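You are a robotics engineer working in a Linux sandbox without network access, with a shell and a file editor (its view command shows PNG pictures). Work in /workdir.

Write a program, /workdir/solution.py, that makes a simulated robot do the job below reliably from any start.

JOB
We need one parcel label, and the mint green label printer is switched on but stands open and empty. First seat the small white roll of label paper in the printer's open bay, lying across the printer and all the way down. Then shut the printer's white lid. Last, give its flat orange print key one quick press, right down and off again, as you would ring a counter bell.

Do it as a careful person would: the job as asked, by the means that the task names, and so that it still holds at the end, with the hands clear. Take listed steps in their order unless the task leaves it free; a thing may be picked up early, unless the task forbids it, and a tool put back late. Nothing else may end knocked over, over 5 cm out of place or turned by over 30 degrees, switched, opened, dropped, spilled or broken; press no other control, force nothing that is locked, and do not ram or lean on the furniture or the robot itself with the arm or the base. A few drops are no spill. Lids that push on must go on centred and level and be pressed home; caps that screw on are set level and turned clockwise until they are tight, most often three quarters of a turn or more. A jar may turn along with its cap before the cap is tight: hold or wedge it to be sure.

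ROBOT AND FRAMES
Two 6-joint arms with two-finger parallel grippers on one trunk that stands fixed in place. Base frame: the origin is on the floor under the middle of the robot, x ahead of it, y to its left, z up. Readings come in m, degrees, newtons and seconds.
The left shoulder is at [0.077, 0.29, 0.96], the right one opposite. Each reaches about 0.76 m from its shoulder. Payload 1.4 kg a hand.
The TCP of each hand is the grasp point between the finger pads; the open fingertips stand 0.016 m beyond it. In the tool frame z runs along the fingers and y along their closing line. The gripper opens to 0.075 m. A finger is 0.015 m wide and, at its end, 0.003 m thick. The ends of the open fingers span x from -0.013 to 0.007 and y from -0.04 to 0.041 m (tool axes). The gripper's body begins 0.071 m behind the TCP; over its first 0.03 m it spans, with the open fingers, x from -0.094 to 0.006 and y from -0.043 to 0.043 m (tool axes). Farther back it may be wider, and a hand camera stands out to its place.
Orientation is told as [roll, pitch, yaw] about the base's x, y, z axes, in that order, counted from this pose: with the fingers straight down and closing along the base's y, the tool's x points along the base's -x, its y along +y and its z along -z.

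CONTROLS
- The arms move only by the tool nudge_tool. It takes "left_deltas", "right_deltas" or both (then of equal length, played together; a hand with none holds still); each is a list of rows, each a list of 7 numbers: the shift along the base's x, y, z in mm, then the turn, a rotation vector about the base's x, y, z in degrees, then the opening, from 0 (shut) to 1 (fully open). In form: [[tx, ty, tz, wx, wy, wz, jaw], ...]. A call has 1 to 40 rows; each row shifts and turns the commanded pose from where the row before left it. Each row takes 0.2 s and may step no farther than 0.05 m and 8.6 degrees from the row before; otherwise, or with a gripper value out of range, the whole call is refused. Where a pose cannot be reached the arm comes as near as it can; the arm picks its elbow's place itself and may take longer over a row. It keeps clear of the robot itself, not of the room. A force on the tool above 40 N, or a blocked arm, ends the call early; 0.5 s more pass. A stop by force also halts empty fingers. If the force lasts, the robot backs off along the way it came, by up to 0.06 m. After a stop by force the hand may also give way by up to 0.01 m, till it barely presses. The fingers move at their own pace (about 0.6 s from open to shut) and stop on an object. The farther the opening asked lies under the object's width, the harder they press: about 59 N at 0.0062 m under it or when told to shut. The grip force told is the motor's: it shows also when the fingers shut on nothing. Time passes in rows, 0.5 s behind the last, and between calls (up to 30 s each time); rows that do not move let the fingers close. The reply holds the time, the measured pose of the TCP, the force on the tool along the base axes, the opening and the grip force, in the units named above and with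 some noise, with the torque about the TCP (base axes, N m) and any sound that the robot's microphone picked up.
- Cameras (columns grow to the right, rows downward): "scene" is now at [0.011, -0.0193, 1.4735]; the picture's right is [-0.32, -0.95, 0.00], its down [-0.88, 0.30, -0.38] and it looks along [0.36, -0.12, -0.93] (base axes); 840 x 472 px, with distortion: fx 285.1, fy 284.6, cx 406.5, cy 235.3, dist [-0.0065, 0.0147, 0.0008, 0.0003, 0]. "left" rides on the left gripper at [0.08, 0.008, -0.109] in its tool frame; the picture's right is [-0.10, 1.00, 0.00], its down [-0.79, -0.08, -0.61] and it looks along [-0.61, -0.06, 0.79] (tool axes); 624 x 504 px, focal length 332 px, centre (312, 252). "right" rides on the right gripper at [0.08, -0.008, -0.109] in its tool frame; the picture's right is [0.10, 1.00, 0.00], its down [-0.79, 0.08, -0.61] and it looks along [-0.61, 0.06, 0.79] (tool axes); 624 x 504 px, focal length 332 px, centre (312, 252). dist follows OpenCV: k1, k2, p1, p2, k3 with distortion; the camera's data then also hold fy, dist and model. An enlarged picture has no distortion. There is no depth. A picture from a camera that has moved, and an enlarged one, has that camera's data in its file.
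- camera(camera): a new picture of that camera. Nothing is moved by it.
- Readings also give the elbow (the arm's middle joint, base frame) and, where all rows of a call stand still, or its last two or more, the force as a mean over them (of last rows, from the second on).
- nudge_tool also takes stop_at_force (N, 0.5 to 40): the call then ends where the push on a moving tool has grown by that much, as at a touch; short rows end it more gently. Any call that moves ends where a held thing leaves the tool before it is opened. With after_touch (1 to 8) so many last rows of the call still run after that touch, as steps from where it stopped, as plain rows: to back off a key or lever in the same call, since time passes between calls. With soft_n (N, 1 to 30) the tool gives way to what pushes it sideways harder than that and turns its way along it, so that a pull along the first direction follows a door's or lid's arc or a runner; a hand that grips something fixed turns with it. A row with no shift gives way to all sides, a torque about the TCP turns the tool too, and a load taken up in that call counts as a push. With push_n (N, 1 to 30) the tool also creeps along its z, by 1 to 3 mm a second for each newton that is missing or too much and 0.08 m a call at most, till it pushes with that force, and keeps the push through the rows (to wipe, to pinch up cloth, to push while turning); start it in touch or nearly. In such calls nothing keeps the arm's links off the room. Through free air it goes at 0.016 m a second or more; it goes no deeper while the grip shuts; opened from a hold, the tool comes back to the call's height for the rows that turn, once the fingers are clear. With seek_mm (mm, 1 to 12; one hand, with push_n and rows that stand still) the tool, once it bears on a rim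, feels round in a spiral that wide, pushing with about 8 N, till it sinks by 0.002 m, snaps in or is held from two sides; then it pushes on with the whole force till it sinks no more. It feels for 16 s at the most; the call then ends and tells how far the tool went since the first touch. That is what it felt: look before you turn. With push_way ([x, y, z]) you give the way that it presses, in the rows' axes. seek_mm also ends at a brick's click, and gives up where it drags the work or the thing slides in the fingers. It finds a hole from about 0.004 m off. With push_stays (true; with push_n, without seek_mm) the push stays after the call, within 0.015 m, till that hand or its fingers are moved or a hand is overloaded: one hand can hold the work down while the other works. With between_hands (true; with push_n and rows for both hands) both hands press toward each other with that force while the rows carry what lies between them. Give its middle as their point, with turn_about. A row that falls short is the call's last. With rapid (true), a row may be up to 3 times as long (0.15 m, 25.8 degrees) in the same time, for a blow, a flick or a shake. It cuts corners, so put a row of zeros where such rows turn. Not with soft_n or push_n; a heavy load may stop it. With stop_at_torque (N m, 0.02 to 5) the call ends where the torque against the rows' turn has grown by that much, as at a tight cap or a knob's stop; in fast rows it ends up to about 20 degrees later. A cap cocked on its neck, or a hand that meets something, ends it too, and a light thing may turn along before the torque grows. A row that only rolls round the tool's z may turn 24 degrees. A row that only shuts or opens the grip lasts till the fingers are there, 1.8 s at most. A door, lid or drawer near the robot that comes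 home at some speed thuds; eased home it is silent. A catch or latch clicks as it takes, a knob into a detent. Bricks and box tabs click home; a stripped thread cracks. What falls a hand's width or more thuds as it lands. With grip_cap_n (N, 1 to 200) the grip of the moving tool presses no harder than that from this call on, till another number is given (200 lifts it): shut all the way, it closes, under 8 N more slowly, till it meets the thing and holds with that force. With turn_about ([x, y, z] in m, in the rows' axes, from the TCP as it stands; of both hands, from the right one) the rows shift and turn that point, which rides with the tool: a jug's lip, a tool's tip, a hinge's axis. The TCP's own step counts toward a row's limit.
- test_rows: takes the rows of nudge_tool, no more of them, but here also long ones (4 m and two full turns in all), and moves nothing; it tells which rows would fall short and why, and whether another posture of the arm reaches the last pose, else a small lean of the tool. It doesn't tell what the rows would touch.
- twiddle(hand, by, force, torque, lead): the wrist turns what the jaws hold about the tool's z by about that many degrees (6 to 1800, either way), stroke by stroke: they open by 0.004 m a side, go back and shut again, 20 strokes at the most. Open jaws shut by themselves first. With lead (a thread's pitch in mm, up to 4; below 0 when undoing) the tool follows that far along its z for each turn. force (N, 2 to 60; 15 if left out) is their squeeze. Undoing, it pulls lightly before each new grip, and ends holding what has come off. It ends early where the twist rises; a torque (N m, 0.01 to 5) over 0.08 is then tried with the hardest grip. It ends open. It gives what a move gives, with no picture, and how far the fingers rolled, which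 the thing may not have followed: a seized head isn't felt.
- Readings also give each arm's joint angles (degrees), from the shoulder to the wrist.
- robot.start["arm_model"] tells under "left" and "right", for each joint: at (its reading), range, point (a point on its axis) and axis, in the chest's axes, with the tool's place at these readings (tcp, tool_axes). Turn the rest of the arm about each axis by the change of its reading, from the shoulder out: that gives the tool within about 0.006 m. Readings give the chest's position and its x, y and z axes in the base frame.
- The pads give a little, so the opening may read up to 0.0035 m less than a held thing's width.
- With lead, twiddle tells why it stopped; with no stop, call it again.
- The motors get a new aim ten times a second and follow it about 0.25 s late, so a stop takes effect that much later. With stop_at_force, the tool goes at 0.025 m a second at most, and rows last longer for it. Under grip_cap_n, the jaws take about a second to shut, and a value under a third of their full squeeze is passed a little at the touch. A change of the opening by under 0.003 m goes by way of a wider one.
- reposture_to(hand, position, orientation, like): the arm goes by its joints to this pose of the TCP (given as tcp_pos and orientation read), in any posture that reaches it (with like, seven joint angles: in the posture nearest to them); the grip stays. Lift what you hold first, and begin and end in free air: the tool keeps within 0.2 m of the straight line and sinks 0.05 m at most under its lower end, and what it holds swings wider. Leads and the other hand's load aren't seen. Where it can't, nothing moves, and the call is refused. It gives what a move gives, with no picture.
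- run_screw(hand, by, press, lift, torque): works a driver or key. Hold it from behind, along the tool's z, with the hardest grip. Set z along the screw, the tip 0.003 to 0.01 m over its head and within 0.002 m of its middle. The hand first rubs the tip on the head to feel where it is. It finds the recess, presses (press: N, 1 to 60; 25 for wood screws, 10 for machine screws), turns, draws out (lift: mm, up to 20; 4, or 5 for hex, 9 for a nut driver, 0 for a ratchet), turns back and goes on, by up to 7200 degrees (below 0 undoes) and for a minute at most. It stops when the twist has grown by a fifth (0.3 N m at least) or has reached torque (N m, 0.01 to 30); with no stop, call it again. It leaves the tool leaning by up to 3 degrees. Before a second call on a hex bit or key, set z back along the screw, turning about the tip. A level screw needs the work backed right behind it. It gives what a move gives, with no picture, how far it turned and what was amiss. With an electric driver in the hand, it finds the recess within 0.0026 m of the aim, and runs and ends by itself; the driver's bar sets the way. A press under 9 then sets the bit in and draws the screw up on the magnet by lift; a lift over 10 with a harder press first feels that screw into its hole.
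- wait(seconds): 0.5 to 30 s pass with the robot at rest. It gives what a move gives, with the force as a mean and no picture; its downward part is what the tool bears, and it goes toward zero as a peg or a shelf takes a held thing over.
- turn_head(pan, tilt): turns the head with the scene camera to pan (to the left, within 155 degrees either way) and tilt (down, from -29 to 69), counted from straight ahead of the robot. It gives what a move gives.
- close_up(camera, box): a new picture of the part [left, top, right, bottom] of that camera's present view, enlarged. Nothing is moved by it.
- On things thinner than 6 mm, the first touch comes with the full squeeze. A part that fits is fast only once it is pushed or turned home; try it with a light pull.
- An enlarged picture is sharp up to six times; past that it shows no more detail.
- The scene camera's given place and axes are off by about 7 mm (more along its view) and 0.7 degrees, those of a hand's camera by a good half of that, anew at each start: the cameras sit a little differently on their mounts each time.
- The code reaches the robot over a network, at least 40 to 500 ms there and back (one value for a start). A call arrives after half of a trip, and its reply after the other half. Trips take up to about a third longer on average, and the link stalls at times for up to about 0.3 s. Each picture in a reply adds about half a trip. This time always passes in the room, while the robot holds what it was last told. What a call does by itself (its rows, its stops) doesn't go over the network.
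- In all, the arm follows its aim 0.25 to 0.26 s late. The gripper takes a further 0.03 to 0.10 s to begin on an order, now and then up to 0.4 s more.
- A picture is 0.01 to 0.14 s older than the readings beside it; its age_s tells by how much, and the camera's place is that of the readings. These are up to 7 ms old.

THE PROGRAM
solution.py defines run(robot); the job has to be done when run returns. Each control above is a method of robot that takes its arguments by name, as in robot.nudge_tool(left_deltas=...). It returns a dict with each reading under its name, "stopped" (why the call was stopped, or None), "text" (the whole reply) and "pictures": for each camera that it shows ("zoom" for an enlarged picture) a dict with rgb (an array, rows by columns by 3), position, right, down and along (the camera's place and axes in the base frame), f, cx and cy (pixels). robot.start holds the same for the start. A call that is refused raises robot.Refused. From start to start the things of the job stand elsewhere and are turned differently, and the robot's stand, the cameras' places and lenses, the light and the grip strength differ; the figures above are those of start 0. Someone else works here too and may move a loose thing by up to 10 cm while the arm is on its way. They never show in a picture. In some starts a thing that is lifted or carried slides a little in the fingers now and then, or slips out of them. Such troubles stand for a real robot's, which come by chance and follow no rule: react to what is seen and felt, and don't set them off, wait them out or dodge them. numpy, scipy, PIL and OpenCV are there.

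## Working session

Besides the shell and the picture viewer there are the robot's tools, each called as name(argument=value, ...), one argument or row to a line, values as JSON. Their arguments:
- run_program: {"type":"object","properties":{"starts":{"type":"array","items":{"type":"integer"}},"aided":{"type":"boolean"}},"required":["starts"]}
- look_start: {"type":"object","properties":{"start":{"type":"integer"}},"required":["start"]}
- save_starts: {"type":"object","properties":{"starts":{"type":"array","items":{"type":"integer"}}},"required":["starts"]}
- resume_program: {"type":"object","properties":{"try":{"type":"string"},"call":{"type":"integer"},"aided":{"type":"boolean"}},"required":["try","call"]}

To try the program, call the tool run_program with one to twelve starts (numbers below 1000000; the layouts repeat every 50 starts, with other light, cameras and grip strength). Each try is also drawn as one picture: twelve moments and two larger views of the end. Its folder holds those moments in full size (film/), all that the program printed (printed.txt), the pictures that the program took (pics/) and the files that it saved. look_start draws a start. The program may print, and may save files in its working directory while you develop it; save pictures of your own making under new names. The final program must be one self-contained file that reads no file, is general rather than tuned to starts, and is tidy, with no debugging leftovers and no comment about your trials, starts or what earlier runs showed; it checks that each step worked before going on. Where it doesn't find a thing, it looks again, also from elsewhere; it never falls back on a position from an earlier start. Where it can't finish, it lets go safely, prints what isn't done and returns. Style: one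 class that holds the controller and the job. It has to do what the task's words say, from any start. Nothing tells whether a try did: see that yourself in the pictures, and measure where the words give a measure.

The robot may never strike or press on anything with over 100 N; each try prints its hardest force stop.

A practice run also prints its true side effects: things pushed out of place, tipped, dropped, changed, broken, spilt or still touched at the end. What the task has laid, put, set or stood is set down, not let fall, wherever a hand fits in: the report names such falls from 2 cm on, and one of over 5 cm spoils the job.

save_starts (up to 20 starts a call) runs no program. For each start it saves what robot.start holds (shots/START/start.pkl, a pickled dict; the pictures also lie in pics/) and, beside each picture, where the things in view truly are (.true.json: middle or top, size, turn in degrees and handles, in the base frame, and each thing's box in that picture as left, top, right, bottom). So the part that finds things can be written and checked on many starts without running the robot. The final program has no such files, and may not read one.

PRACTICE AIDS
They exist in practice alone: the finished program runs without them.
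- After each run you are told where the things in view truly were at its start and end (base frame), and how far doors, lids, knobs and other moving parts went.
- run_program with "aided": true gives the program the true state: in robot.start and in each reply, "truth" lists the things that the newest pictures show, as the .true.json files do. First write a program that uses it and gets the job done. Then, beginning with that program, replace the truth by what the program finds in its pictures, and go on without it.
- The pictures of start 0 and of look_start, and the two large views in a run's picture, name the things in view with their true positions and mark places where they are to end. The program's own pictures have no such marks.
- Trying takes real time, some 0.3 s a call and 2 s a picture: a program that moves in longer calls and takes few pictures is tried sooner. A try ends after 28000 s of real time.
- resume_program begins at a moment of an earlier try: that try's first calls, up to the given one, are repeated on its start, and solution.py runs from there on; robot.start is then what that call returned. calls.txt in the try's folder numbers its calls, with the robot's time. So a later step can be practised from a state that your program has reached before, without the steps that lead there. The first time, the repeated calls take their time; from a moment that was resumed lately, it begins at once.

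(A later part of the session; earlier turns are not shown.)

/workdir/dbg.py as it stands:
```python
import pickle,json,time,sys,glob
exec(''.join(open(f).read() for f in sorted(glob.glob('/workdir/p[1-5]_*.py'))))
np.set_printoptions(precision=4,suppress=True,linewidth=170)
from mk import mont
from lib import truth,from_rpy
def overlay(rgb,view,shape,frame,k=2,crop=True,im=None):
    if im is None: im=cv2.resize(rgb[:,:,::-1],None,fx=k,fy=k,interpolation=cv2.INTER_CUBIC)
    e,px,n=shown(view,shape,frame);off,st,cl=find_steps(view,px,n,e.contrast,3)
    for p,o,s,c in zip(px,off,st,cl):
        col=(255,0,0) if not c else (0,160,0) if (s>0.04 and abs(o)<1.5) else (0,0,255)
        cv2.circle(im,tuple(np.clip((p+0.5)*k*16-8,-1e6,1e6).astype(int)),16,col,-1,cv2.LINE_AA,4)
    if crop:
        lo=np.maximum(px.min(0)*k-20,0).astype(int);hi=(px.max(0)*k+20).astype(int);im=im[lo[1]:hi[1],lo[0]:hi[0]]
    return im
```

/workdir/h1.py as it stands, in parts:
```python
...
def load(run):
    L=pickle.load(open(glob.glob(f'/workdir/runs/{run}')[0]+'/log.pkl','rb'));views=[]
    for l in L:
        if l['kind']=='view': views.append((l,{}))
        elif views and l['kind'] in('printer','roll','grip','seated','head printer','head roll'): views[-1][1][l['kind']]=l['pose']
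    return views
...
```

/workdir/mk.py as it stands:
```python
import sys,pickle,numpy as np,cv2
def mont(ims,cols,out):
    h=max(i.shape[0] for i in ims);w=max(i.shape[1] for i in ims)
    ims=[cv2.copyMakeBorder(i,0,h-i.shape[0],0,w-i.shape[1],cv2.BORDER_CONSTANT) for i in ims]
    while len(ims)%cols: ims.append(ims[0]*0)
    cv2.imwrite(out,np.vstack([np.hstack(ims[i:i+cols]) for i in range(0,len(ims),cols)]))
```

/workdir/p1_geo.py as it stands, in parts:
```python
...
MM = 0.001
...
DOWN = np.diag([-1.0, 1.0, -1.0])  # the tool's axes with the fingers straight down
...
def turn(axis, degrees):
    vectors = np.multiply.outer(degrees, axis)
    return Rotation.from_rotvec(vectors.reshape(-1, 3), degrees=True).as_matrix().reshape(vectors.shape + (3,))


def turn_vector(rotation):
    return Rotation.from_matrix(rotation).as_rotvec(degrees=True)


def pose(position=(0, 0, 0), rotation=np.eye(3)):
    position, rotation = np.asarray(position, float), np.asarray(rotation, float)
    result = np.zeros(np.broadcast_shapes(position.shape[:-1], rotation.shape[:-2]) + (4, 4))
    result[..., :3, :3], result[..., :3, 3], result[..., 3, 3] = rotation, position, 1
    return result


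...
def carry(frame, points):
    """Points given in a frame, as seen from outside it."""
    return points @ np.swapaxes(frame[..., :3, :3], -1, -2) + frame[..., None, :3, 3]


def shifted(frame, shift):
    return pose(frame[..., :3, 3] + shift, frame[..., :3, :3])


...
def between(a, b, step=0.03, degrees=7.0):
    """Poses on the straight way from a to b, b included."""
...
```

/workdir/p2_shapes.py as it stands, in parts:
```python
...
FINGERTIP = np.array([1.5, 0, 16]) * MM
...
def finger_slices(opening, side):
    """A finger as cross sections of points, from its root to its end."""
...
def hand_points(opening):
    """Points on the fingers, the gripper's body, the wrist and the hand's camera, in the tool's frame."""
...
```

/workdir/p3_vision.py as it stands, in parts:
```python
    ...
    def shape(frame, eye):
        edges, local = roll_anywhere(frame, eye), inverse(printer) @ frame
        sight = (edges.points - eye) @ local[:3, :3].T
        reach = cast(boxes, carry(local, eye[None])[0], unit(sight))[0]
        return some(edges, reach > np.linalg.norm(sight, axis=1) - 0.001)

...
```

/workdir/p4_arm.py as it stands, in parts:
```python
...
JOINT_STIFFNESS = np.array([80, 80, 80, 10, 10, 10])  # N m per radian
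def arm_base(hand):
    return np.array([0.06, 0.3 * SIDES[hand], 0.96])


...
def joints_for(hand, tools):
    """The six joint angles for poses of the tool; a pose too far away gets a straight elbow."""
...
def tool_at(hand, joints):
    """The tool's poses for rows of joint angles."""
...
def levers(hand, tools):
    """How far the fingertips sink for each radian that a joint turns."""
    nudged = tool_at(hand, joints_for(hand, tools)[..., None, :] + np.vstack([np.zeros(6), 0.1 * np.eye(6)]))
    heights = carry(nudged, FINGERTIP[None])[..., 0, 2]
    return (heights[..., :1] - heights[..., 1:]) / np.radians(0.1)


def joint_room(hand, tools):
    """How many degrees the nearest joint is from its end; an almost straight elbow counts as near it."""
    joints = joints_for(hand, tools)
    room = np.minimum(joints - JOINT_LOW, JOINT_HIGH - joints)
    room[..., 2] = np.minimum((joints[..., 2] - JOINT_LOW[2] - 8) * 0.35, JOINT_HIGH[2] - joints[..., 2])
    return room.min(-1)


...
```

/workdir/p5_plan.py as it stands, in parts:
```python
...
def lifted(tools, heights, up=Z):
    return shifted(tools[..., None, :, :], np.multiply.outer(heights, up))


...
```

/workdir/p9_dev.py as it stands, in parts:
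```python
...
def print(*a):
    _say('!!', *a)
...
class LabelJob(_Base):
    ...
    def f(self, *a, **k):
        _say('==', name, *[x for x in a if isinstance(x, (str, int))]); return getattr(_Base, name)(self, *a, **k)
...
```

```bash
cd /workdir; cat > toy.py <<'EOF'
from dbg import *
import mujoco
JOINT_LAG = np.array([0.23, 0.7, 0.37, 0.28, 0.34, 0.28])
def build(P, key):
    fr=np.radians(JOINT_LAG)*JOINT_STIFFNESS*P['fric']
    kd=[P['kd']]*3+[P['kdw']]*3; arm=[0.032]*3+[P['armw']]*3
    J=lambda i,ax:f'<joint name="j{i}" axis="{ax}" damping="{kd[i]}" armature="{arm[i]}" frictionloss="{fr[i]}" solimpfriction="0.99 0.999 0.001" solreffriction="0.005 1"/>'
    sr=f'solref="{P["tau"]} 1" solimp="{P["d"]} {min(P["d"]+0.04,0.9999)} 0.001"'
    fing=''.join(f'<geom type="mesh" mesh="f{s}" mass="0.04" friction="{P["mu"]} 0.02 0.001" condim="{P["condim"]}" priority="1" {sr} contype="1" conaffinity="0"/>' for s in (0,1))
    meshes=''.join(f'<mesh name="f{k}" vertex="{" ".join(f"{x:.5f}" for x in np.vstack(finger_slices(0.0002,s)[-6:]).ravel())}"/>' for k,s in enumerate((1,-1)))
    no='contype="0" conaffinity="0"'
    xml=f'''<mujoco><compiler angle="degree"/><option timestep="{P['dt']}" gravity="0 0 0" integrator="implicitfast" cone="{P['cone']}" impratio="{P['impratio']}" noslip_iterations="{P['noslip']}"/>
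    <asset>{meshes}</asset><worldbody>
    <body pos="0.06 0.3 0.96">{J(0,'0 0 -1')}<geom type="sphere" size="0.03" mass="0.2" {no}/>
     <body pos="0.02 0 0">{J(1,'0 1 0')}<geom type="capsule" size="0.03" fromto="0 0 0 0 0 0.264" mass="1.4" {no}/>
      <body pos="0 0 0.264" euler="0 -90 0">{J(2,'0 1 0')}<geom type="capsule" size="0.03" fromto="0 0 0.05 0.245 0 0.06" mass="1.0" {no}/>
       <body pos="0.245 0 0.06" euler="0 -90 0">{J(3,'0 1 0')}<geom type="sphere" size="0.035" pos="0 0 -0.05" mass="0.45" {no}/>
        <body pos="0 0 -0.074" euler="-90 0 0">{J(4,'1 0 0')}<geom type="sphere" size="0.035" pos="0 0 0" mass="0.4" {no}/>
         <body>{J(5,'0 0 1')}<body xyaxes="-1 0 0 0 1 0"><geom type="sphere" size="0.045" pos="0.01 0 0.06" mass="0.65" {no}/>
          <body name="tool" pos="0.044 0 0.1663">{fing}<site name="tip" pos="0.0015 0 0.016"/></body></body></body></body></body></body></body></body>
    <body pos="{key[0]} {key[1]} {key[2]-0.003}"><joint name="key" type="slide" axis="0 0 -1" range="0 0.002" stiffness="{P['kk']}" springref="{-P['pre']/P['kk']}" damping="{P['kb']}" armature="{P['ka']}" solreflimit="{P['ltau']} 1" solimplimit="{P['ld']} {min(P['ld']+0.04,0.9999)} 0.001"/>
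      <geom type="box" size="0.011 0.011 0.003" mass="{P['km']}" contype="0" conaffinity="1"/></body>
    </worldbody></mujoco>'''
    m=mujoco.MjModel.from_xml_string(xml); return m,mujoco.MjData(m)
P0=dict(fric=1,kd=5,kdw=1.5,armw=0.0018,tau=0.004,d=0.95,mu=1.0,condim=4,dt=0.002,cone='elliptic',impratio=10,noslip=0,kk=500,pre=0.5,kb=0.5,ka=0.0,ltau=0.004,ld=0.95,km=0.005,smooth=0.08)
H='left'
def place(key,pitch,sideways,roll):
    out=key-arm_base(H); rot=turn(Z,np.degrees(np.arctan2(out[1],out[0])))@turn(Y,-pitch)@turn(X,sideways)@turn(Z,roll)@DOWN
    p=hand_points(0); e=carry(pose(rotation=rot),p[p[:,2]>0.012]); w=np.exp((e[:,2:].min()-e[:,2:])/0.001)
    t=pose(key-(w*e).sum(0)/w.sum(),rot); return shifted(t,(key[2]-carry(t,p)[:,2].min())*Z)
class Sim:
    def __init__(s,P,dist,posture):
        s.P=P; s.key=np.array([0.06+dist,0.3,0.8174]); s.m,s.d=build(P,s.key); s.base=place(s.key,*posture); s.pts=hand_points(0)[-200:]
    def reset(s,h,err):
        mujoco.mj_resetData(s.m,s.d); s.aim=shifted(s.base,(h+0.006)*Z); q=np.radians(joints_for(H,s.aim)); s.d.qpos[:6]=q; s.ref=q.copy(); s.f=q.copy()
        s.err=err; s.run([tool_at(H,joints_for(H,shifted(s.base,h*Z))+JOINT_LAG*np.sign(joints_for(H,shifted(s.base,h*Z))-np.degrees(q)))],0.7)
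    def tool(s): return tool_at(H,np.degrees(s.d.qpos[:6]))
    def height(s): return carry(s.tool(),hand_points(0))[:,2].min()-s.key[2]
    def run(s,poses,tail=0.5):
        m,d,dt=s.m,s.d,s.P['dt']; way=[s.aim]
        for c in poses:
            for t in between(way[-1],c,0.049,8.4): way+=list(between(way[-1],t,1,1000)[:0])+[pose((way[-1][:3,3]+t[:3,3])/2,turn(turn_vector(t[:3,:3]@way[-1][:3,:3].T),0.5)@way[-1][:3,:3]),t]
        s.aim=way[-1]; Q=np.radians(joints_for(H,np.array(way))); T=np.arange(0,0.1*(len(Q)-1)+tail,dt)
        R=np.column_stack([np.interp(T,0.1*np.arange(len(Q)),q) for q in Q.T]) if s.P.get('interp',1) else Q[np.minimum((T/0.1).astype(int)+1,len(Q)-1)]
        from scipy.signal import lfilter
        a=dt/(s.P['smooth']+dt); R=lfilter([a],[1,a-1],R-s.f,axis=0)+s.f; s.f=R[-1]
        log=np.zeros((len(T),6)); qp=d.qpos; fa=d.qfrc_applied; F=np.zeros(6)
        for i,r in enumerate(R):
            fa[:6]=JOINT_STIFFNESS*(r-qp[:6]); mujoco.mj_step(m,d); log[i,0]=qp[6]; log[i,1:4]=d.site_xpos[0]; log[i,4]=d.qfrc_constraint[6]
            if d.ncon:
                for c in range(d.ncon): mujoco.mj_contactForce(m,d,c,F); log[i,5]+=F[0]
        return log
    def rows(s,stroke,drop,wl=1,al=1):
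        T=np.transpose(stroke); lv=levers(H,s.tool()); aims=lifted(s.aim,T[0]*MM-drop)
        if len(T)>2: aims=shifted(aims,np.outer(T[2]*MM,X))
        return tool_at(H,joints_for(H,aims)+np.outer(T[1],np.degrees(lv/JOINT_STIFFNESS)*np.where(np.arange(6)>2,wl,al)))
def clicks(q,on=0.0016,off=0.0008):
    n=0;down=False;t=0
    for x in q:
        if not down and x>on: n+=1;down=True
        elif down and x<off: down=False
        t+=down
    return n,t
V1=[(-.5,0),(-2,1),(-2.5,3),(-2.5,5.5),(8,-3),(25,-1)]
def tap(S,rows=V1,off=0,start=6.5,**k):
    S.reset((start-off)*MM,0); h=S.height()+off*MM
    return S.run(S.rows([(h/2/MM,0,0)[:len(rows[0])]]+rows,h,**k))
def plot(logs,name):
    im=np.full((220*len(logs),1400,3),255,np.uint8)
    for j,L in enumerate(logs):
        x=np.linspace(0,1399,len(L)); y0=220*j+60
        for y,c in ((L[:,0]*5e4,(0,0,255)),(-(L[:,3]-0.8174)*5e4/2,(0,160,0)),((L[:,1]-L[0,1])*1e4+50,(255,0,0)),(150-L[:,5]*3,(0,0,0))):
            cv2.polylines(im,[np.column_stack([x,np.clip(y0+y,220*j,220*j+219)]).astype(np.int32)],False,c,1)
    cv2.imwrite(name,im)
if __name__=='__main__':
    S=Sim(P0,0.56,(40,15,105)); print(np.abs(S.d.site_xpos[0]).sum())
    S.reset(0.0065,0); print(S.d.site_xpos[0],carry(S.tool(),FINGERTIP[None]),S.height(),joints_for(H,S.tool()))
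    t=time.time()
    L=[tap(S),tap(S,off=-3),tap(S,[(-.5,0),(-10,0),(-26,0),(-46,0),(5,0),(25,0)]),tap(S,wl=0.6)]
    print([clicks(l[:,0]) for l in L],[l[:,5].max() for l in L],time.time()-t); plot(L,'v/toy.png')
EOF
python3 toy.py
```

```text
0.0
[0.6204 0.3008 0.8241] [[0.6204 0.3008 0.8241]] 0.004858551552941126 [  0.5215  37.857  102.6488  -0.188  105.3348 105.4143]
[(1, 309), (1, 270), (1, 421), (1, 314)] [np.float64(4.531489947597797), np.float64(4.111802181172962), np.float64(14.096973147129265), np.float64(4.608591347230496)] 0.27845120429992676
```

View /workdir/v/toy.png

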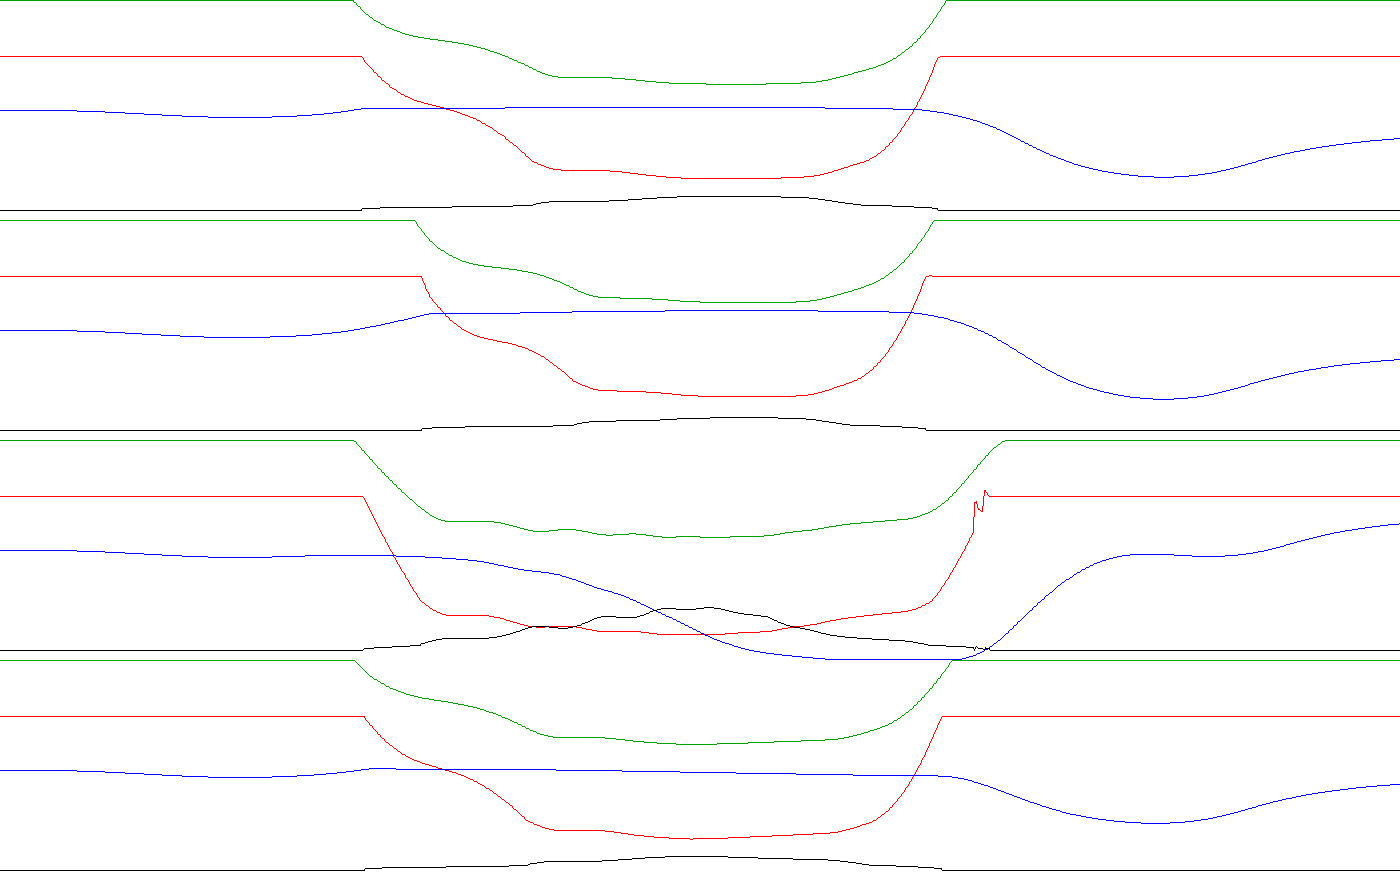

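```bash
cd /workdir; cat > toy2.py <<'EOF'
from toy import *
rng=np.random.default_rng(int(sys.argv[1])); lu=lambda a,b: float(np.exp(rng.uniform(np.log(a),np.log(b))))
VERT=[(-.5,0),(-10,0),(-26,0),(-46,0),(5,0),(25,0)]
out=[];t0=time.time()
mujoco.set_mju_user_warning(lambda m:None)
while time.time()-t0<480:
    dt=float(rng.choice([0.001,0.002,0.002,0.004]))
    P=dict(P0,dt=dt,tau=max(2*dt,lu(0.003,0.02)),d=1-lu(0.001,0.1),mu=lu(0.7,2.5),condim=int(rng.choice([3,4,6])),cone=str(rng.choice(['elliptic','elliptic','pyramidal'])),impratio=float(rng.choice([1,3,10,30,100])),
      noslip=int(rng.choice([0,0,3,10])),kk=lu(100,1000),pre=rng.uniform(0,1),kb=lu(0.05,10),ka=float(rng.choice([0,lu(0.003,0.2)])),ltau=max(2*dt,lu(0.003,0.02)),ld=1-lu(0.001,0.1),km=lu(0.002,0.02),smooth=lu(0.02,0.15),interp=int(rng.choice([0,1,1])))
    S=Sim(P,0.62,(40,15,105))
    v=[tap(S,VERT,off=o) for o in (-1,1)]
    nv=[clicks(l[:,0],0.0015,0.0008)[0] for l in v]
    if min(nv)<2: out.append((P,nv,None,None,None)); continue
    b=[tap(S,off=o) for o in np.linspace(-3,3,10)]
    out.append((P,nv,[l[:,5].max() for l in v],[clicks(l[:,0],0.0015,0.0008)[0] for l in b],[l[:,5].max() for l in b]))
pickle.dump(out,open(f'toy2_{sys.argv[1]}.pkl','wb'))
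EOF
(OMP_NUM_THREADS=1 python3 toy2.py 1 & OMP_NUM_THREADS=1 python3 toy2.py 2; wait)
python3 - <<'EOF'
import pickle,numpy as np
R=sum((pickle.load(open(f'/workdir/toy2_{k}.pkl','rb')) for k in (1,2)),[])
G=[r for r in R if r[2] is not None]
print(len(R),len(G))
H=[r for r in G if min(r[1])>=3 and 1<=sum(n>1 for n in r[3])<=5 and min(r[3])>=1]
print(len(H))
for r in H[:30]: print({k:(round(v,4) if isinstance(v,float) else v) for k,v in r[0].items() if k not in('fric','kd','kdw','armw')}.values(),r[1],np.round(r[2]),''.join(map(str,r[3])),round(max(r[4])))
print([k for k in R[0][0] if k not in('fric','kd','kdw','armw')])
EOF
```

```text
3605 300
21
dict_values([0.004, 0.9989, 1.2204, 3, 0.002, 'elliptic', 100.0, 0, 327.1362, 0.4009, 3.708, 0.0, 0.0098, 0.9889, 0.0023, 0.0239, 0]) [3, 3] [237. 321.] 1111111211 64
dict_values([0.0094, 0.9989, 0.7592, 3, 0.004, 'pyramidal', 1.0, 3, 292.633, 0.5742, 0.1204, 0.0, 0.008, 0.9939, 0.0126, 0.0521, 0]) [20, 20] [32. 38.] 1121111111 7
dict_values([0.0064, 0.9883, 0.936, 4, 0.002, 'pyramidal', 100.0, 10, 125.7651, 0.9466, 0.1967, 0.0, 0.0052, 0.9962, 0.0022, 0.085, 1]) [18, 21] [73. 79.] 1111122223 11
dict_values([0.009, 0.9712, 2.2526, 4, 0.004, 'pyramidal', 30.0, 3, 141.5641, 0.263, 1.4504, 0.0, 0.0173, 0.9982, 0.0035, 0.0295, 1]) [3, 3] [10. 11.] 1211111111 8
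dict_values([0.0132, 0.9956, 0.9295, 4, 0.002, 'elliptic', 1.0, 0, 327.9736, 0.0799, 3.4534, 0.0, 0.004, 0.9632, 0.0022, 0.0361, 0]) [6, 3] [90. 51.] 1133111111 65
dict_values([0.0101, 0.9748, 0.7995, 6, 0.004, 'pyramidal', 3.0, 0, 344.0435, 0.4609, 0.7164, 0.0, 0.008, 0.9862, 0.0117, 0.0212, 0]) [6, 7] [12. 15.] 2111111111 6
dict_values([0.0196, 0.9673, 0.8679, 6, 0.002, 'pyramidal', 10.0, 0, 108.4284, 0.7539, 2.8878, 0.0, 0.0126, 0.9759, 0.0053, 0.0591, 1]) [6, 5] [52. 53.] 9911111999 46
dict_values([0.004, 0.9948, 1.4568, 6, 0.002, 'pyramidal', 100.0, 10, 378.301, 0.9279, 3.3368, 0.0, 0.0127, 0.995, 0.0066, 0.0215, 1]) [4, 5] [234. 296.] 2111121122 152
dict_values([0.008, 0.9968, 0.848, 4, 0.004, 'elliptic', 100.0, 10, 229.3912, 0.9669, 2.2396, 0.0, 0.008, 0.9372, 0.0056, 0.0639, 1]) [10, 12] [16. 16.] 14111211111111 13
dict_values([0.0107, 0.9951, 0.9204, 4, 0.002, 'pyramidal', 30.0, 3, 577.0693, 0.3174, 0.0548, 0.0, 0.0125, 0.9987, 0.0025, 0.0253, 0]) [38, 40] [57. 54.] 111521232111124 79668
dict_values([0.008, 0.9705, 1.1482, 4, 0.004, 'pyramidal', 100.0, 0, 413.269, 0.2599, 0.1238, 0.0, 0.0149, 0.9977, 0.003, 0.096, 1]) [12, 12] [11. 11.] 1111111122 5
dict_values([0.008, 0.9987, 0.9823, 6, 0.004, 'elliptic', 3.0, 0, 166.457, 0.3012, 0.0547, 0.0, 0.0087, 0.9965, 0.007, 0.1372, 1]) [11, 14] [32. 30.] 2111111112 7
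dict_values([0.0195, 0.9977, 0.9958, 6, 0.002, 'pyramidal', 30.0, 3, 861.1727, 0.9545, 0.0682, 0.0, 0.0096, 0.9903, 0.0048, 0.0362, 0]) [30, 25] [71. 74.] 423111119120 119
dict_values([0.0167, 0.9935, 0.884, 6, 0.004, 'elliptic', 100.0, 3, 149.3331, 0.2371, 0.3168, 0.0, 0.008, 0.9944, 0.006, 0.0345, 1]) [3, 4] [17. 18.] 2122111111 19
dict_values([0.0046, 0.9953, 0.9715, 3, 0.002, 'pyramidal', 10.0, 0, 219.1283, 0.6301, 0.6628, 0.0, 0.004, 0.9977, 0.0023, 0.1497, 1]) [26, 31] [32. 41.] 1111122222 6
dict_values([0.0143, 0.9389, 1.0729, 4, 0.004, 'pyramidal', 100.0, 3, 312.7124, 0.7404, 1.8846, 0.0069, 0.008, 0.994, 0.0104, 0.0659, 1]) [8, 9] [39. 42.] 2111111112 13
dict_values([0.0117, 0.9891, 0.8239, 4, 0.001, 'pyramidal', 3.0, 3, 693.1293, 0.8924, 4.3886, 0.0, 0.0038, 0.9437, 0.0031, 0.0214, 1]) [12, 12] [30. 37.] 11111111111 24
dict_values([0.0117, 0.998, 0.8101, 3, 0.002, 'elliptic', 1.0, 0, 176.5686, 0.7518, 3.3314, 0.0, 0.0087, 0.9887, 0.0034, 0.036, 0]) [10, 10] [76. 61.] 121111121211111 62
dict_values([0.0088, 0.9988, 0.7593, 6, 0.004, 'elliptic', 3.0, 3, 154.5027, 0.4448, 0.5207, 0.0, 0.008, 0.9325, 0.0046, 0.0529, 1]) [10, 10] [11. 11.] 2221111111 5
dict_values([0.0152, 0.9984, 1.201, 4, 0.002, 'pyramidal', 30.0, 3, 994.1377, 0.8159, 0.0706, 0.0, 0.0057, 0.9044, 0.0034, 0.0387, 1]) [41, 46] [27. 28.] 11111111118 32867
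dict_values([0.013, 0.9969, 0.9613, 3, 0.004, 'pyramidal', 10.0, 3, 185.9034, 0.6817, 0.0751, 0.0, 0.0151, 0.9193, 0.0093, 0.0249, 1]) [3, 3] [14. 15.] 1112111111 5
['tau', 'd', 'mu', 'condim', 'dt', 'cone', 'impratio', 'noslip', 'kk', 'pre', 'kb', 'ka', 'ltau', 'ld', 'km', 'smooth', 'interp']
```

```bash
cd /workdir; cat > toy3.py <<'EOF'
from toy import *
R=sum((pickle.load(open(f'/workdir/toy2_{k}.pkl','rb')) for k in (1,2)),[])
Hs=[r for r in R if r[2] is not None and min(r[1])>=3 and 1<=sum(n>1 for n in r[3])<=5 and min(r[3])>=1]
L=[]
for i in (0,2,4,7,11,14):
    r=Hs[i]; S=Sim(r[0],0.62,(40,15,105)); o=np.linspace(-3,3,10)[int(np.argmax(np.array(r[3])>1))]
    l=tap(S,off=o); n=len(l); L.append(l[int(n*.2):int(n*.8)]); print(i,o,clicks(l[:,0],0.0015,0.0008))
plot(L,'v/toy.png')
EOF
python3 toy3.py
```

```text
0 1.666666666666666 (2, 443)
2 0.33333333333333304 (2, 346)
4 -1.6666666666666667 (3, 359)
7 -3.0 (2, 284)
11 -3.0 (2, 211)
14 0.33333333333333304 (2, 422)
```

View /workdir/v/toy.png

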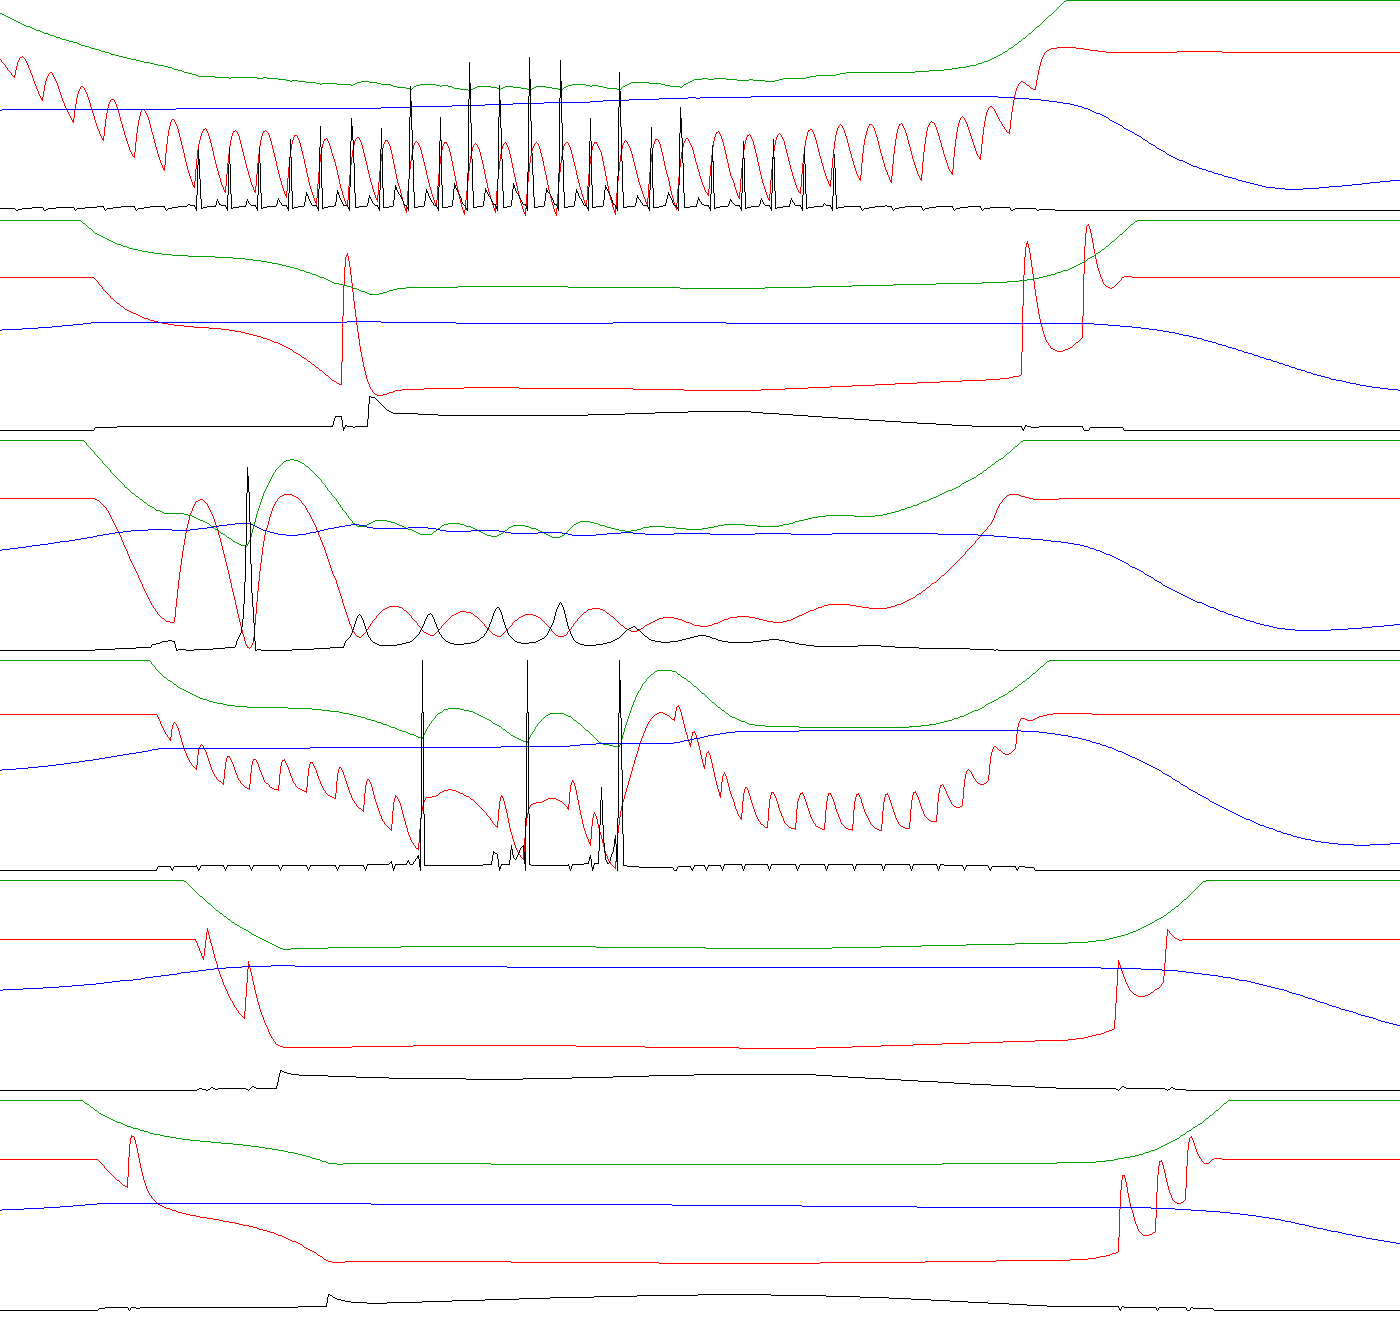

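```bash
cd /workdir; cat > toy4.py <<'EOF'
from toy import *
V0=V1[:4]+[(5,0),(25,0)]
OBS=[ # dist, posture, kwargs, doubles, n
 (0.63,(40,15,105),{},28,172),(0.63,(40,15,105),dict(wl=.6),8,28),(0.63,(40,15,105),dict(wl=1.4),8,28),(0.63,(40,15,105),dict(o=4),1,28),(0.63,(40,15,105),dict(o=-4),6,28),
 (0.59,(32,15,105),{},6,96),(0.37,(24,15,105),{},4,48),(0.55,(24,15,105),{},2,24),
 (0.63,(50,0,0),{},29,60),(0.63,(40,0,0),{},13,60),(0.63,(30,13,90),{},7,60),(0.63,(44,13,90),{},1,60),(0.63,(44,-13,90),{},3,60),(0.63,(40,-9,45),{},8,60),(0.63,(40,9,45),{},5,60),
 (0.52,(20,0,0),dict(rows=V0),0,24),(0.52,(32,0,0),dict(rows=V0),0,24),(0.52,(20,0,85),dict(rows=V0),0,24),(0.52,(8,0,85),dict(rows=V0),0,24),
 (0.63,(32,-15,90),dict(rows=V0),5,110),(0.5,(24,-15,60),dict(rows=V0),1,60),
 (0.63,(32,-15,90),dict(rows=[(-1,0),(-2.5,4.5),(5,0),(25,0)]),9,24),(0.63,(32,-15,90),dict(rows=[(-1,0),(-2.5,2),(-2.5,5),(5,0),(25,0)]),6,24),
 (0.63,(32,-15,90),dict(rows=[(-.5,0),(-10,0),(-26,0),(-46,0),(5,0),(25,0)]),57,60)]
def slip(l,dt):
    v=np.linalg.norm(np.diff(l[:,1:3],axis=0),axis=1)/dt; q=l[1:,0]
    d=np.flatnonzero(q>0.0013)
    if not len(d): return 0
    return v[d[0]:d[-1]+1].max()
def predict(P,metric=slip):
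    out=[]
    for dist,post,k,a,n in OBS:
        S=Sim(P,dist,post); k=dict(k); o=k.pop('o',0)
        out.append([metric(tap(S,off=o+e,**k),P['dt']) for e in (-2,0,2)])
    return np.array(out)
if __name__=='__main__':
    rng=np.random.default_rng(int(sys.argv[1])); lu=lambda a,b: float(np.exp(rng.uniform(np.log(a),np.log(b))))
    out=[];t0=time.time()
    while time.time()-t0<500:
        P=dict(P0,d=0.99,ld=0.99,ka=0.02,impratio=100,mu=lu(0.5,2),kk=lu(100,1000),pre=rng.uniform(0,1.2),kb=lu(0.3,20),smooth=lu(0.02,0.2),interp=int(rng.choice([0,1])),kdw=lu(0.4,2),kd=lu(3,10),fric=lu(0.8,1.3),armw=lu(0.002,0.03))
        out.append((P,predict(P)))
    pickle.dump(out,open(f'toy4_{sys.argv[1]}.pkl','wb'))
EOF
(OMP_NUM_THREADS=1 python3 toy4.py 1 & OMP_NUM_THREADS=1 python3 toy4.py 2; wait)
cat > toy5.py <<'EOF'
from toy4 import *
from scipy.optimize import minimize
R=sum((pickle.load(open(f'/workdir/toy4_{k}.pkl','rb')) for k in (1,2)),[])
a=np.array([o[3] for o in OBS]);n=np.array([o[4] for o in OBS])
def dev(p): p=np.clip(p,1e-4,1-1e-4); return 2*(a*np.log(np.maximum(a,1e-9)/n/p)+(n-a)*np.log(np.maximum(n-a,1e-9)/n/(1-p)))
print(len(R),'null',dev(np.r_[np.full(len(a)-1,a[:-1].sum()/n[:-1].sum()),a[-1]/n[-1]]).sum())
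res=[]
for P,S in R:
    x=np.log(S+0.002); f=lambda w:(1/(1+np.exp(-w[0]-w[1]*(x+4)))).mean(1)
    r=minimize(lambda w:dev(f(w)).sum(),[-2,1],method='Nelder-Mead'); res.append((r.fun,r.x,P,f(r.x),S))
res.sort(key=lambda r:r[0])
for r in res[:10]: print(round(r[0]),r[1].round(1),{k:round(r[2][k],3) for k in ('mu','kk','pre','kb','smooth','interp','kdw','kd','fric','armw')})
print(np.round(100*a/n).astype(int)); 
for r in res[:3]: print(np.round(100*r[3]).astype(int)); print(np.round(1e3*r[4].mean(1)).astype(int))
pickle.dump(res[:20],open('toy5.pkl','wb'))
EOF
python3 toy5.py
```

```text
187 null 142.54312807185374
69 [-1.6  2.9] {'mu': 0.623, 'kk': 180.739, 'pre': 0.191, 'kb': 0.637, 'smooth': 0.041, 'interp': 1, 'kdw': 0.835, 'kd': 4.188, 'fric': 0.981, 'armw': 0.004}
72 [-1.1  2.4] {'mu': 0.831, 'kk': 333.796, 'pre': 0.008, 'kb': 0.558, 'smooth': 0.032, 'interp': 1, 'kdw': 0.651, 'kd': 6.278, 'fric': 0.919, 'armw': 0.023}
80 [-0.1  1.7] {'mu': 0.55, 'kk': 123.004, 'pre': 1.001, 'kb': 2.64, 'smooth': 0.027, 'interp': 0, 'kdw': 0.931, 'kd': 5.766, 'fric': 1.018, 'armw': 0.003}
82 [1.3 1.7] {'mu': 0.646, 'kk': 604.306, 'pre': 0.859, 'kb': 2.021, 'smooth': 0.038, 'interp': 0, 'kdw': 1.219, 'kd': 5.269, 'fric': 0.931, 'armw': 0.021}
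83 [0.9 1.5] {'mu': 0.719, 'kk': 198.834, 'pre': 0.977, 'kb': 0.441, 'smooth': 0.08, 'interp': 1, 'kdw': 0.541, 'kd': 3.206, 'fric': 0.914, 'armw': 0.012}
85 [0.2 1.2] {'mu': 0.531, 'kk': 763.295, 'pre': 0.671, 'kb': 6.008, 'smooth': 0.031, 'interp': 0, 'kdw': 0.637, 'kd': 3.406, 'fric': 0.801, 'armw': 0.023}
87 [1.9 1.9] {'mu': 0.87, 'kk': 885.128, 'pre': 0.779, 'kb': 3.5, 'smooth': 0.023, 'interp': 0, 'kdw': 0.435, 'kd': 3.87, 'fric': 0.855, 'armw': 0.029}
88 [0.3 1.3] {'mu': 0.753, 'kk': 703.07, 'pre': 0.149, 'kb': 6.533, 'smooth': 0.031, 'interp': 1, 'kdw': 0.581, 'kd': 8.26, 'fric': 0.967, 'armw': 0.028}
90 [0.3 1.8] {'mu': 0.507, 'kk': 672.151, 'pre': 0.132, 'kb': 0.382, 'smooth': 0.192, 'interp': 0, 'kdw': 0.82, 'kd': 4.402, 'fric': 0.819, 'armw': 0.006}
90 [1.  1.6] {'mu': 0.614, 'kk': 660.126, 'pre': 0.82, 'kb': 8.179, 'smooth': 0.031, 'interp': 0, 'kdw': 1.455, 'kd': 3.777, 'fric': 0.832, 'armw': 0.02}
[16 29 29  4 21  6  8  8 48 22 12  2  5 13  8  0  0  0  0  5  2 38 25 95]
[10  6 13  1 33  8  3 12 51 21 22  9  7 10 11  2 10  8  0  5 13 40 12 89]
[12  9 14  5 23 11  7 14 32 19 19 11 10 13 14  7 12 11  2  9 14 26 13 66]
[ 9  6 13  3 32 10  3  9 63 17 18  9  8 13 13  2  6  4  1  7  7 44 18 83]
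[ 8  6 11  5 19  9  3  8 35 13 13  8  8 11 11  2  6  5  1  7  7 24 12 53]
[11  9 39 11 19 16  7 11 33 17 18 12 17 13 14  2  3  3  2  2  3 36  2 91]
[ 3  3 13  4  6  5  2  3 11  5  6  4  5  4  5  0  0  0  0  0  0 12  0 73]
```

```bash
cd /workdir; cat > toy6.py <<'EOF'
from toy4 import *
from scipy.optimize import minimize
a=np.array([o[3] for o in OBS]);n=np.array([o[4] for o in OBS])
def dev(p): p=np.clip(p,1e-4,1-1e-4); return 2*(a*np.log(np.maximum(a,1e-9)/n/p)+(n-a)*np.log(np.maximum(n-a,1e-9)/n/(1-p)))
def score(P):
    S=predict(P); x=np.log(S+0.002); f=lambda w:(1/(1+np.exp(-w[0]-w[1]*(x+4)))).mean(1)
    r=minimize(lambda w:dev(f(w)).sum(),[-2,1],method='Nelder-Mead'); return (r.fun,r.x,P,f(r.x),S)
if __name__=='__main__':
    rng=np.random.default_rng(int(sys.argv[1])); pop=pickle.load(open('toy5.pkl','rb'))[:6]; t0=time.time()
    while time.time()-t0<530:
        pop.sort(key=lambda r:r[0]); P=dict(pop[min(int(rng.exponential(2)),len(pop)-1)][2])
        for k in ('mu','kk','kb','smooth','kdw','kd','fric','armw','pre'):
            if rng.random()<0.6: P[k]=P[k]*np.exp(rng.normal()*dict(mu=.2,fric=.12,kd=.2,kdw=.25).get(k,.5))
        pop.append(score(P))
    pop.sort(key=lambda r:r[0]); pickle.dump(pop[:10],open(f'toy6_{sys.argv[1]}.pkl','wb'))
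    for r in pop[:4]: print(round(r[0]),r[1].round(1),{k:round(float(r[2][k]),3) for k in ('mu','kk','pre','kb','smooth','interp','kdw','kd','fric','armw')})
    print(np.round(100*a/n).astype(int));print(np.round(100*pop[0][3]).astype(int))
EOF
(OMP_NUM_THREADS=1 python3 toy6.py 1 & OMP_NUM_THREADS=1 python3 toy6.py 2; wait)
```

```text
51 [-1.2  2.3] {'mu': 0.406, 'kk': 488.037, 'pre': 0.066, 'kb': 1.642, 'smooth': 0.041, 'interp': 1.0, 'kdw': 0.846, 'kd': 4.144, 'fric': 0.954, 'armw': 0.004}
51 [-1.2  2.3] {'mu': 0.406, 'kk': 488.037, 'pre': 0.066, 'kb': 1.642, 'smooth': 0.039, 'interp': 1.0, 'kdw': 0.846, 'kd': 4.144, 'fric': 0.954, 'armw': 0.005}
51 [-0.9  2. ] {'mu': 0.471, 'kk': 433.835, 'pre': 0.236, 'kb': 0.759, 'smooth': 0.041, 'interp': 1.0, 'kdw': 0.786, 'kd': 3.748, 'fric': 0.946, 'armw': 0.004}
51 [-0.9  2. ] {'mu': 0.406, 'kk': 529.731, 'pre': 0.113, 'kb': 1.343, 'smooth': 0.024, 'interp': 1.0, 'kdw': 0.796, 'kd': 4.836, 'fric': 0.922, 'armw': 0.006}
[16 29 29  4 21  6  8  8 48 22 12  2  5 13  8  0  0  0  0  5  2 38 25 95]
[12  9 16  3 38 11  2 11 53 19 15 11 11 10 10  1  5  4  1  5  4 39 14 90]
50 [-0.9  1.9] {'mu': 0.52, 'kk': 469.243, 'pre': 0.191, 'kb': 0.858, 'smooth': 0.025, 'interp': 1.0, 'kdw': 0.727, 'kd': 4.011, 'fric': 1.01, 'armw': 0.013}
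52 [-0.9  2. ] {'mu': 0.574, 'kk': 368.017, 'pre': 0.191, 'kb': 0.637, 'smooth': 0.032, 'interp': 1.0, 'kdw': 0.727, 'kd': 5.016, 'fric': 0.892, 'armw': 0.004}
53 [-1.   2.3] {'mu': 0.577, 'kk': 368.017, 'pre': 0.172, 'kb': 0.429, 'smooth': 0.013, 'interp': 1.0, 'kdw': 0.949, 'kd': 4.66, 'fric': 0.949, 'armw': 0.001}
53 [-0.9  1.9] {'mu': 0.489, 'kk': 469.243, 'pre': 0.191, 'kb': 0.858, 'smooth': 0.049, 'interp': 1.0, 'kdw': 0.727, 'kd': 4.011, 'fric': 0.914, 'armw': 0.006}
[16 29 29  4 21  6  8  8 48 22 12  2  5 13  8  0  0  0  0  5  2 38 25 95]
[12  7 15  5 35 10  2  9 54 18 18 11 11 12 11  1  3  2  1  4  1 45 17 88]
```

```bash
cd /workdir; python3 - <<'EOF'
s=open('toy.py').read()
s=s.replace("""    </worldbody></mujoco>'''""","""    </worldbody>{P.get('extra','')}</mujoco>'''""")
open('toy.py','w').write(s)
EOF
cat > fast.py <<'EOF'
from toy import *
from mujoco import rollout
from scipy.signal import lfilter
EXTRA='<actuator>'+''.join(f'<position joint="j{i}" kp="{k}"/>' for i,k in enumerate(JOINT_STIFFNESS))+'</actuator><sensor><framepos objtype="site" objname="tip"/><jointlimitfrc joint="key"/></sensor>'
ENS=[pickle.load(open(f'/workdir/toy6_{k}.pkl','rb'))[i] for k,i in ((1,0),(2,0),(2,2),(1,3))]+pickle.load(open('/workdir/toy5.pkl','rb'))[1:4]
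SPEC=mujoco.mjtState.mjSTATE_FULLPHYSICS
class Fast:
    def __init__(s,P,dist,posture):
        s.P=P=dict(P,extra=EXTRA); s.key=np.array([0.06+dist,0.3,0.8174]); s.m,s.d=build(P,s.key); b=s.base=place(s.key,*posture)
        s.q0=np.radians(joints_for(H,b)); s.lv=levers(H,b); s.elbow=np.degrees(s.q0[2]); s.cache={}
        s.dz,s.dx,s.dy=[(np.radians(joints_for(H,shifted(b,0.001*a)))-s.q0) for a in (Z,X,Y)]
        s.z0=carry(b,FINGERTIP[None])[0,2]; s.lead=s.lv/JOINT_STIFFNESS
    def play(s,state,Q,tail):
        dt=s.P['dt']; T=np.arange(0,0.2*(len(Q)-1)+tail,dt); t=T if s.P['interp'] else (np.floor(T/0.1)+1)*0.1
        R=np.column_stack([np.interp(t,0.2*np.arange(len(Q)),q) for q in Q.T]); a=dt/(s.P['smooth']+dt)
        R=lfilter([a],[1,a-1],R-Q[0],axis=0)+Q[0]
        st,se=rollout.rollout(s.m,s.d,state[None],R[None]); return st[0],se[0]
    def start(s,h):
        h=round(h,2)
        if h not in s.cache:
            mujoco.mj_resetData(s.m,s.d); a=s.q0+s.dz*(h+5.5); s.d.qpos[:6]=a; st=np.zeros(mujoco.mj_stateSize(s.m,SPEC)); mujoco.mj_getState(s.m,s.d,st,SPEC)
            lag=-np.radians(JOINT_LAG)*np.clip(np.degrees(s.dz*12)/0.15,-1,1); Q=np.array([a+lag,s.q0+s.dz*h+lag])
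            st,se=s.play(st,Q,0.8); s.cache[h]=(st[-1].copy(),Q[-1],(se[-1,2]-s.z0)*1e3)
        return s.cache[h]
    def tap(s,rows,off=0,start=6.5,tail=0.15):
        "rows: (share of h, mm, N, radial mm)"
        st,aim,h=s.start(start-off); h=h+off; rows=np.asarray(rows,float)
        Q=aim+np.outer(rows[:,0]*h+rows[:,1]-h,s.dz)+np.outer(rows[:,2],s.lead)+np.outer(rows[:,3],s.dx)
        if rows.shape[1]>4: Q=Q+np.outer(rows[:,4],s.lead*(np.arange(6)>2))
        st,se=s.play(st,np.vstack([aim,Q]),tail); q=st[:,7]; dt=s.P['dt']
        v=np.linalg.norm(np.diff(se[:,:2],axis=0),axis=1)/dt; d=np.flatnonzero(q[1:]>0.0013)
        if not len(d): return 0,0,-1+q.max()*500,0,1
        bottom=np.flatnonzero(q>0.00198)
        F=np.percentile(se[bottom,3],70) if len(bottom)>20 else -0.1
        return v[d[0]:d[-1]+1].max(),(q>0.0008).sum()*dt,F,se[:,3].max(),clicks(q[::2],0.0015,0.0010)[0]
def prob(v,w): return 1/(1+np.exp(-w[0]-w[1]*(np.log(v+0.002)+4)))
R1=[(.5,0,0,0),(0,-.5,0,0),(0,-2,1,0),(0,-2.5,3,0),(0,-2.5,5.5,0),(0,8,-3,0),(0,25,-1,0)]
if __name__=='__main__':
    t=time.time()
    for dist in (0.4,0.5,0.56,0.62):
        out=[]
        for post in [(p,s_,r) for p in (0,8,16,24,32,40) for s_,r in ((0,0),(0,45),(0,90),(15,90),(-15,90),(15,0),(30,90))]:
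            if joint_room(H,place(np.array([0.06+dist,0.3,0.8174]),*post))<4: continue
            r=[]
            for e in ENS[:4]:
                S=Fast(e[2],dist,post); r+=[prob(S.tap(R1,o)[0],e[1]) for o in (-3,-1.5,0,1.5,3)]
            out.append((round(100*np.mean(r),1),post,round(S.elbow)))
        out.sort(); print(dist,*out[:7],'...',*out[-3:])
    print(time.time()-t)
EOF
OMP_NUM_THREADS=1 python3 fast.py | sed 's/np.float64//g'
```

```text
0.4 ((0.4), (0, 15, 90), 93) ((0.4), (8, 0, 0), 89) ((0.4), (8, 0, 45), 93) ((0.4), (8, 15, 90), 104) ((0.4), (16, 0, 0), 100) ((0.5), (16, 0, 45), 104) ((0.6), (0, 0, 90), 93) ... ((22.5), (8, -15, 90), 101) ((22.8), (16, -15, 90), 111) ((23.9), (0, -15, 90), 90)
0.5 ((0.4), (0, 0, 90), 47) ((0.4), (0, 15, 90), 47) ((0.4), (0, 30, 90), 43) ((0.4), (8, 0, 0), 36) ((0.4), (8, 0, 45), 48) ((0.6), (0, -15, 90), 42) ((0.6), (8, 0, 90), 67) ... ((26.9), (40, 0, 0), 104) ((27.3), (24, -15, 90), 91) ((27.8), (32, 15, 90), 108)
0.56 ((1.0), (24, 15, 0), 43) ((1.5), (24, 0, 0), 47) ((1.8), (16, 30, 90), 52) ((2.4), (16, 15, 90), 56) ((2.5), (16, 0, 90), 55) ((2.9), (24, 0, 45), 56) ((4.1), (16, -15, 90), 48) ... ((34.3), (32, 30, 90), 86) ((36.8), (32, 15, 90), 89) ((37.5), (40, 0, 0), 84)
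0.62 ((1.6), (32, 0, 45), 37) ((1.8), (24, 15, 90), 39) ((2.2), (24, 0, 90), 35) ((16.8), (40, 15, 0), 52) ((20.8), (40, -15, 90), 68) ((22.4), (40, 0, 0), 56) ((25.0), (40, 0, 90), 76) ... ((35.6), (32, 0, 90), 61) ((37.6), (40, 0, 45), 62) ((39.5), (32, 15, 90), 63)
51.08770537376404
```

```bash
cd /workdir; cat > toy7.py <<'EOF'
from fast import *
from toy4 import slip
P=ENS[0][2]
for dist,post in ((0.63,(40,15,105)),(0.62,(32,15,90)),(0.63,(30,13,90)),(0.52,(32,0,0))):
    S=Sim(P,dist,post);F=Fast(P,dist,post)
    print(post,round(F.elbow),np.round(F.lv*1e3),[round(slip(tap(S,off=o),0.002)*1e3) for o in (-2,0,2)],[round(F.tap(R1,o)[0]*1e3) for o in (-2,0,2)],F.tap(R1,0))
    S.reset(0.0065,0); st,aim,h=F.start(6.5)
    print(S.height(),h,np.degrees(np.radians(joints_for(H,S.aim))-S.d.qpos[:6]),np.degrees(aim-st[1:7]))
EOF
OMP_NUM_THREADS=1 python3 toy7.py | sed 's/np.float64//g'
```

```text
(40, 15, 105) 78 [  0. 611. 403. 177.  -5. -31.] [16, 10, 5] [16, 17, 19] ((0.0173427195988063), (0.65), (3.1580268771771087), (3.7883902725447487), 1)
0.003088938201178837 3.7366327574607228 [-0.      0.4575  0.2324 -0.2324 -0.3176  0.    ] [ 0.      0.5085  0.2599 -0.2638  0.      0.    ]
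(32, 15, 90) 63 [  0. 601. 382. 139.  -3. -24.] [15, 7, 9] [22, 22, 22] ((0.021591408549800302), (0.64), (3.345972203341981), (3.89516524132083), 1)
0.0033352660771155396 3.8167196157090633 [ 0.      0.4724  0.2468 -0.2656  0.      0.    ] [ 0.      0.507   0.2643 -0.2638  0.      0.    ]
(30, 13, 90) 52 [  0. 611. 380. 131.   4. -23.] [12, 10, 15] [13, 15, 13] ((0.014973778652777941), (0.626), (3.4383832131778864), (4.039321992823127), 1)
0.0035105621063198367 3.795306270971799 [ 0.      0.4858  0.257  -0.2654  0.      0.    ] [ 0.      0.5064  0.2669 -0.2638  0.      0.    ]
(32, 0, 0) 85 [  0. 504. 330.  97.  -0.  -0.] [11, 6, 8] [12, 12, 12] ((0.011829545129932333), (0.658), (3.352647168153391), (3.874163873215571), 1)
0.0038052907542930337 4.301666726209352 [-0.      0.4734  0.2395 -0.2654  0.     -0.    ] [-0.      0.5159  0.2636 -0.2634  0.      0.    ]
```

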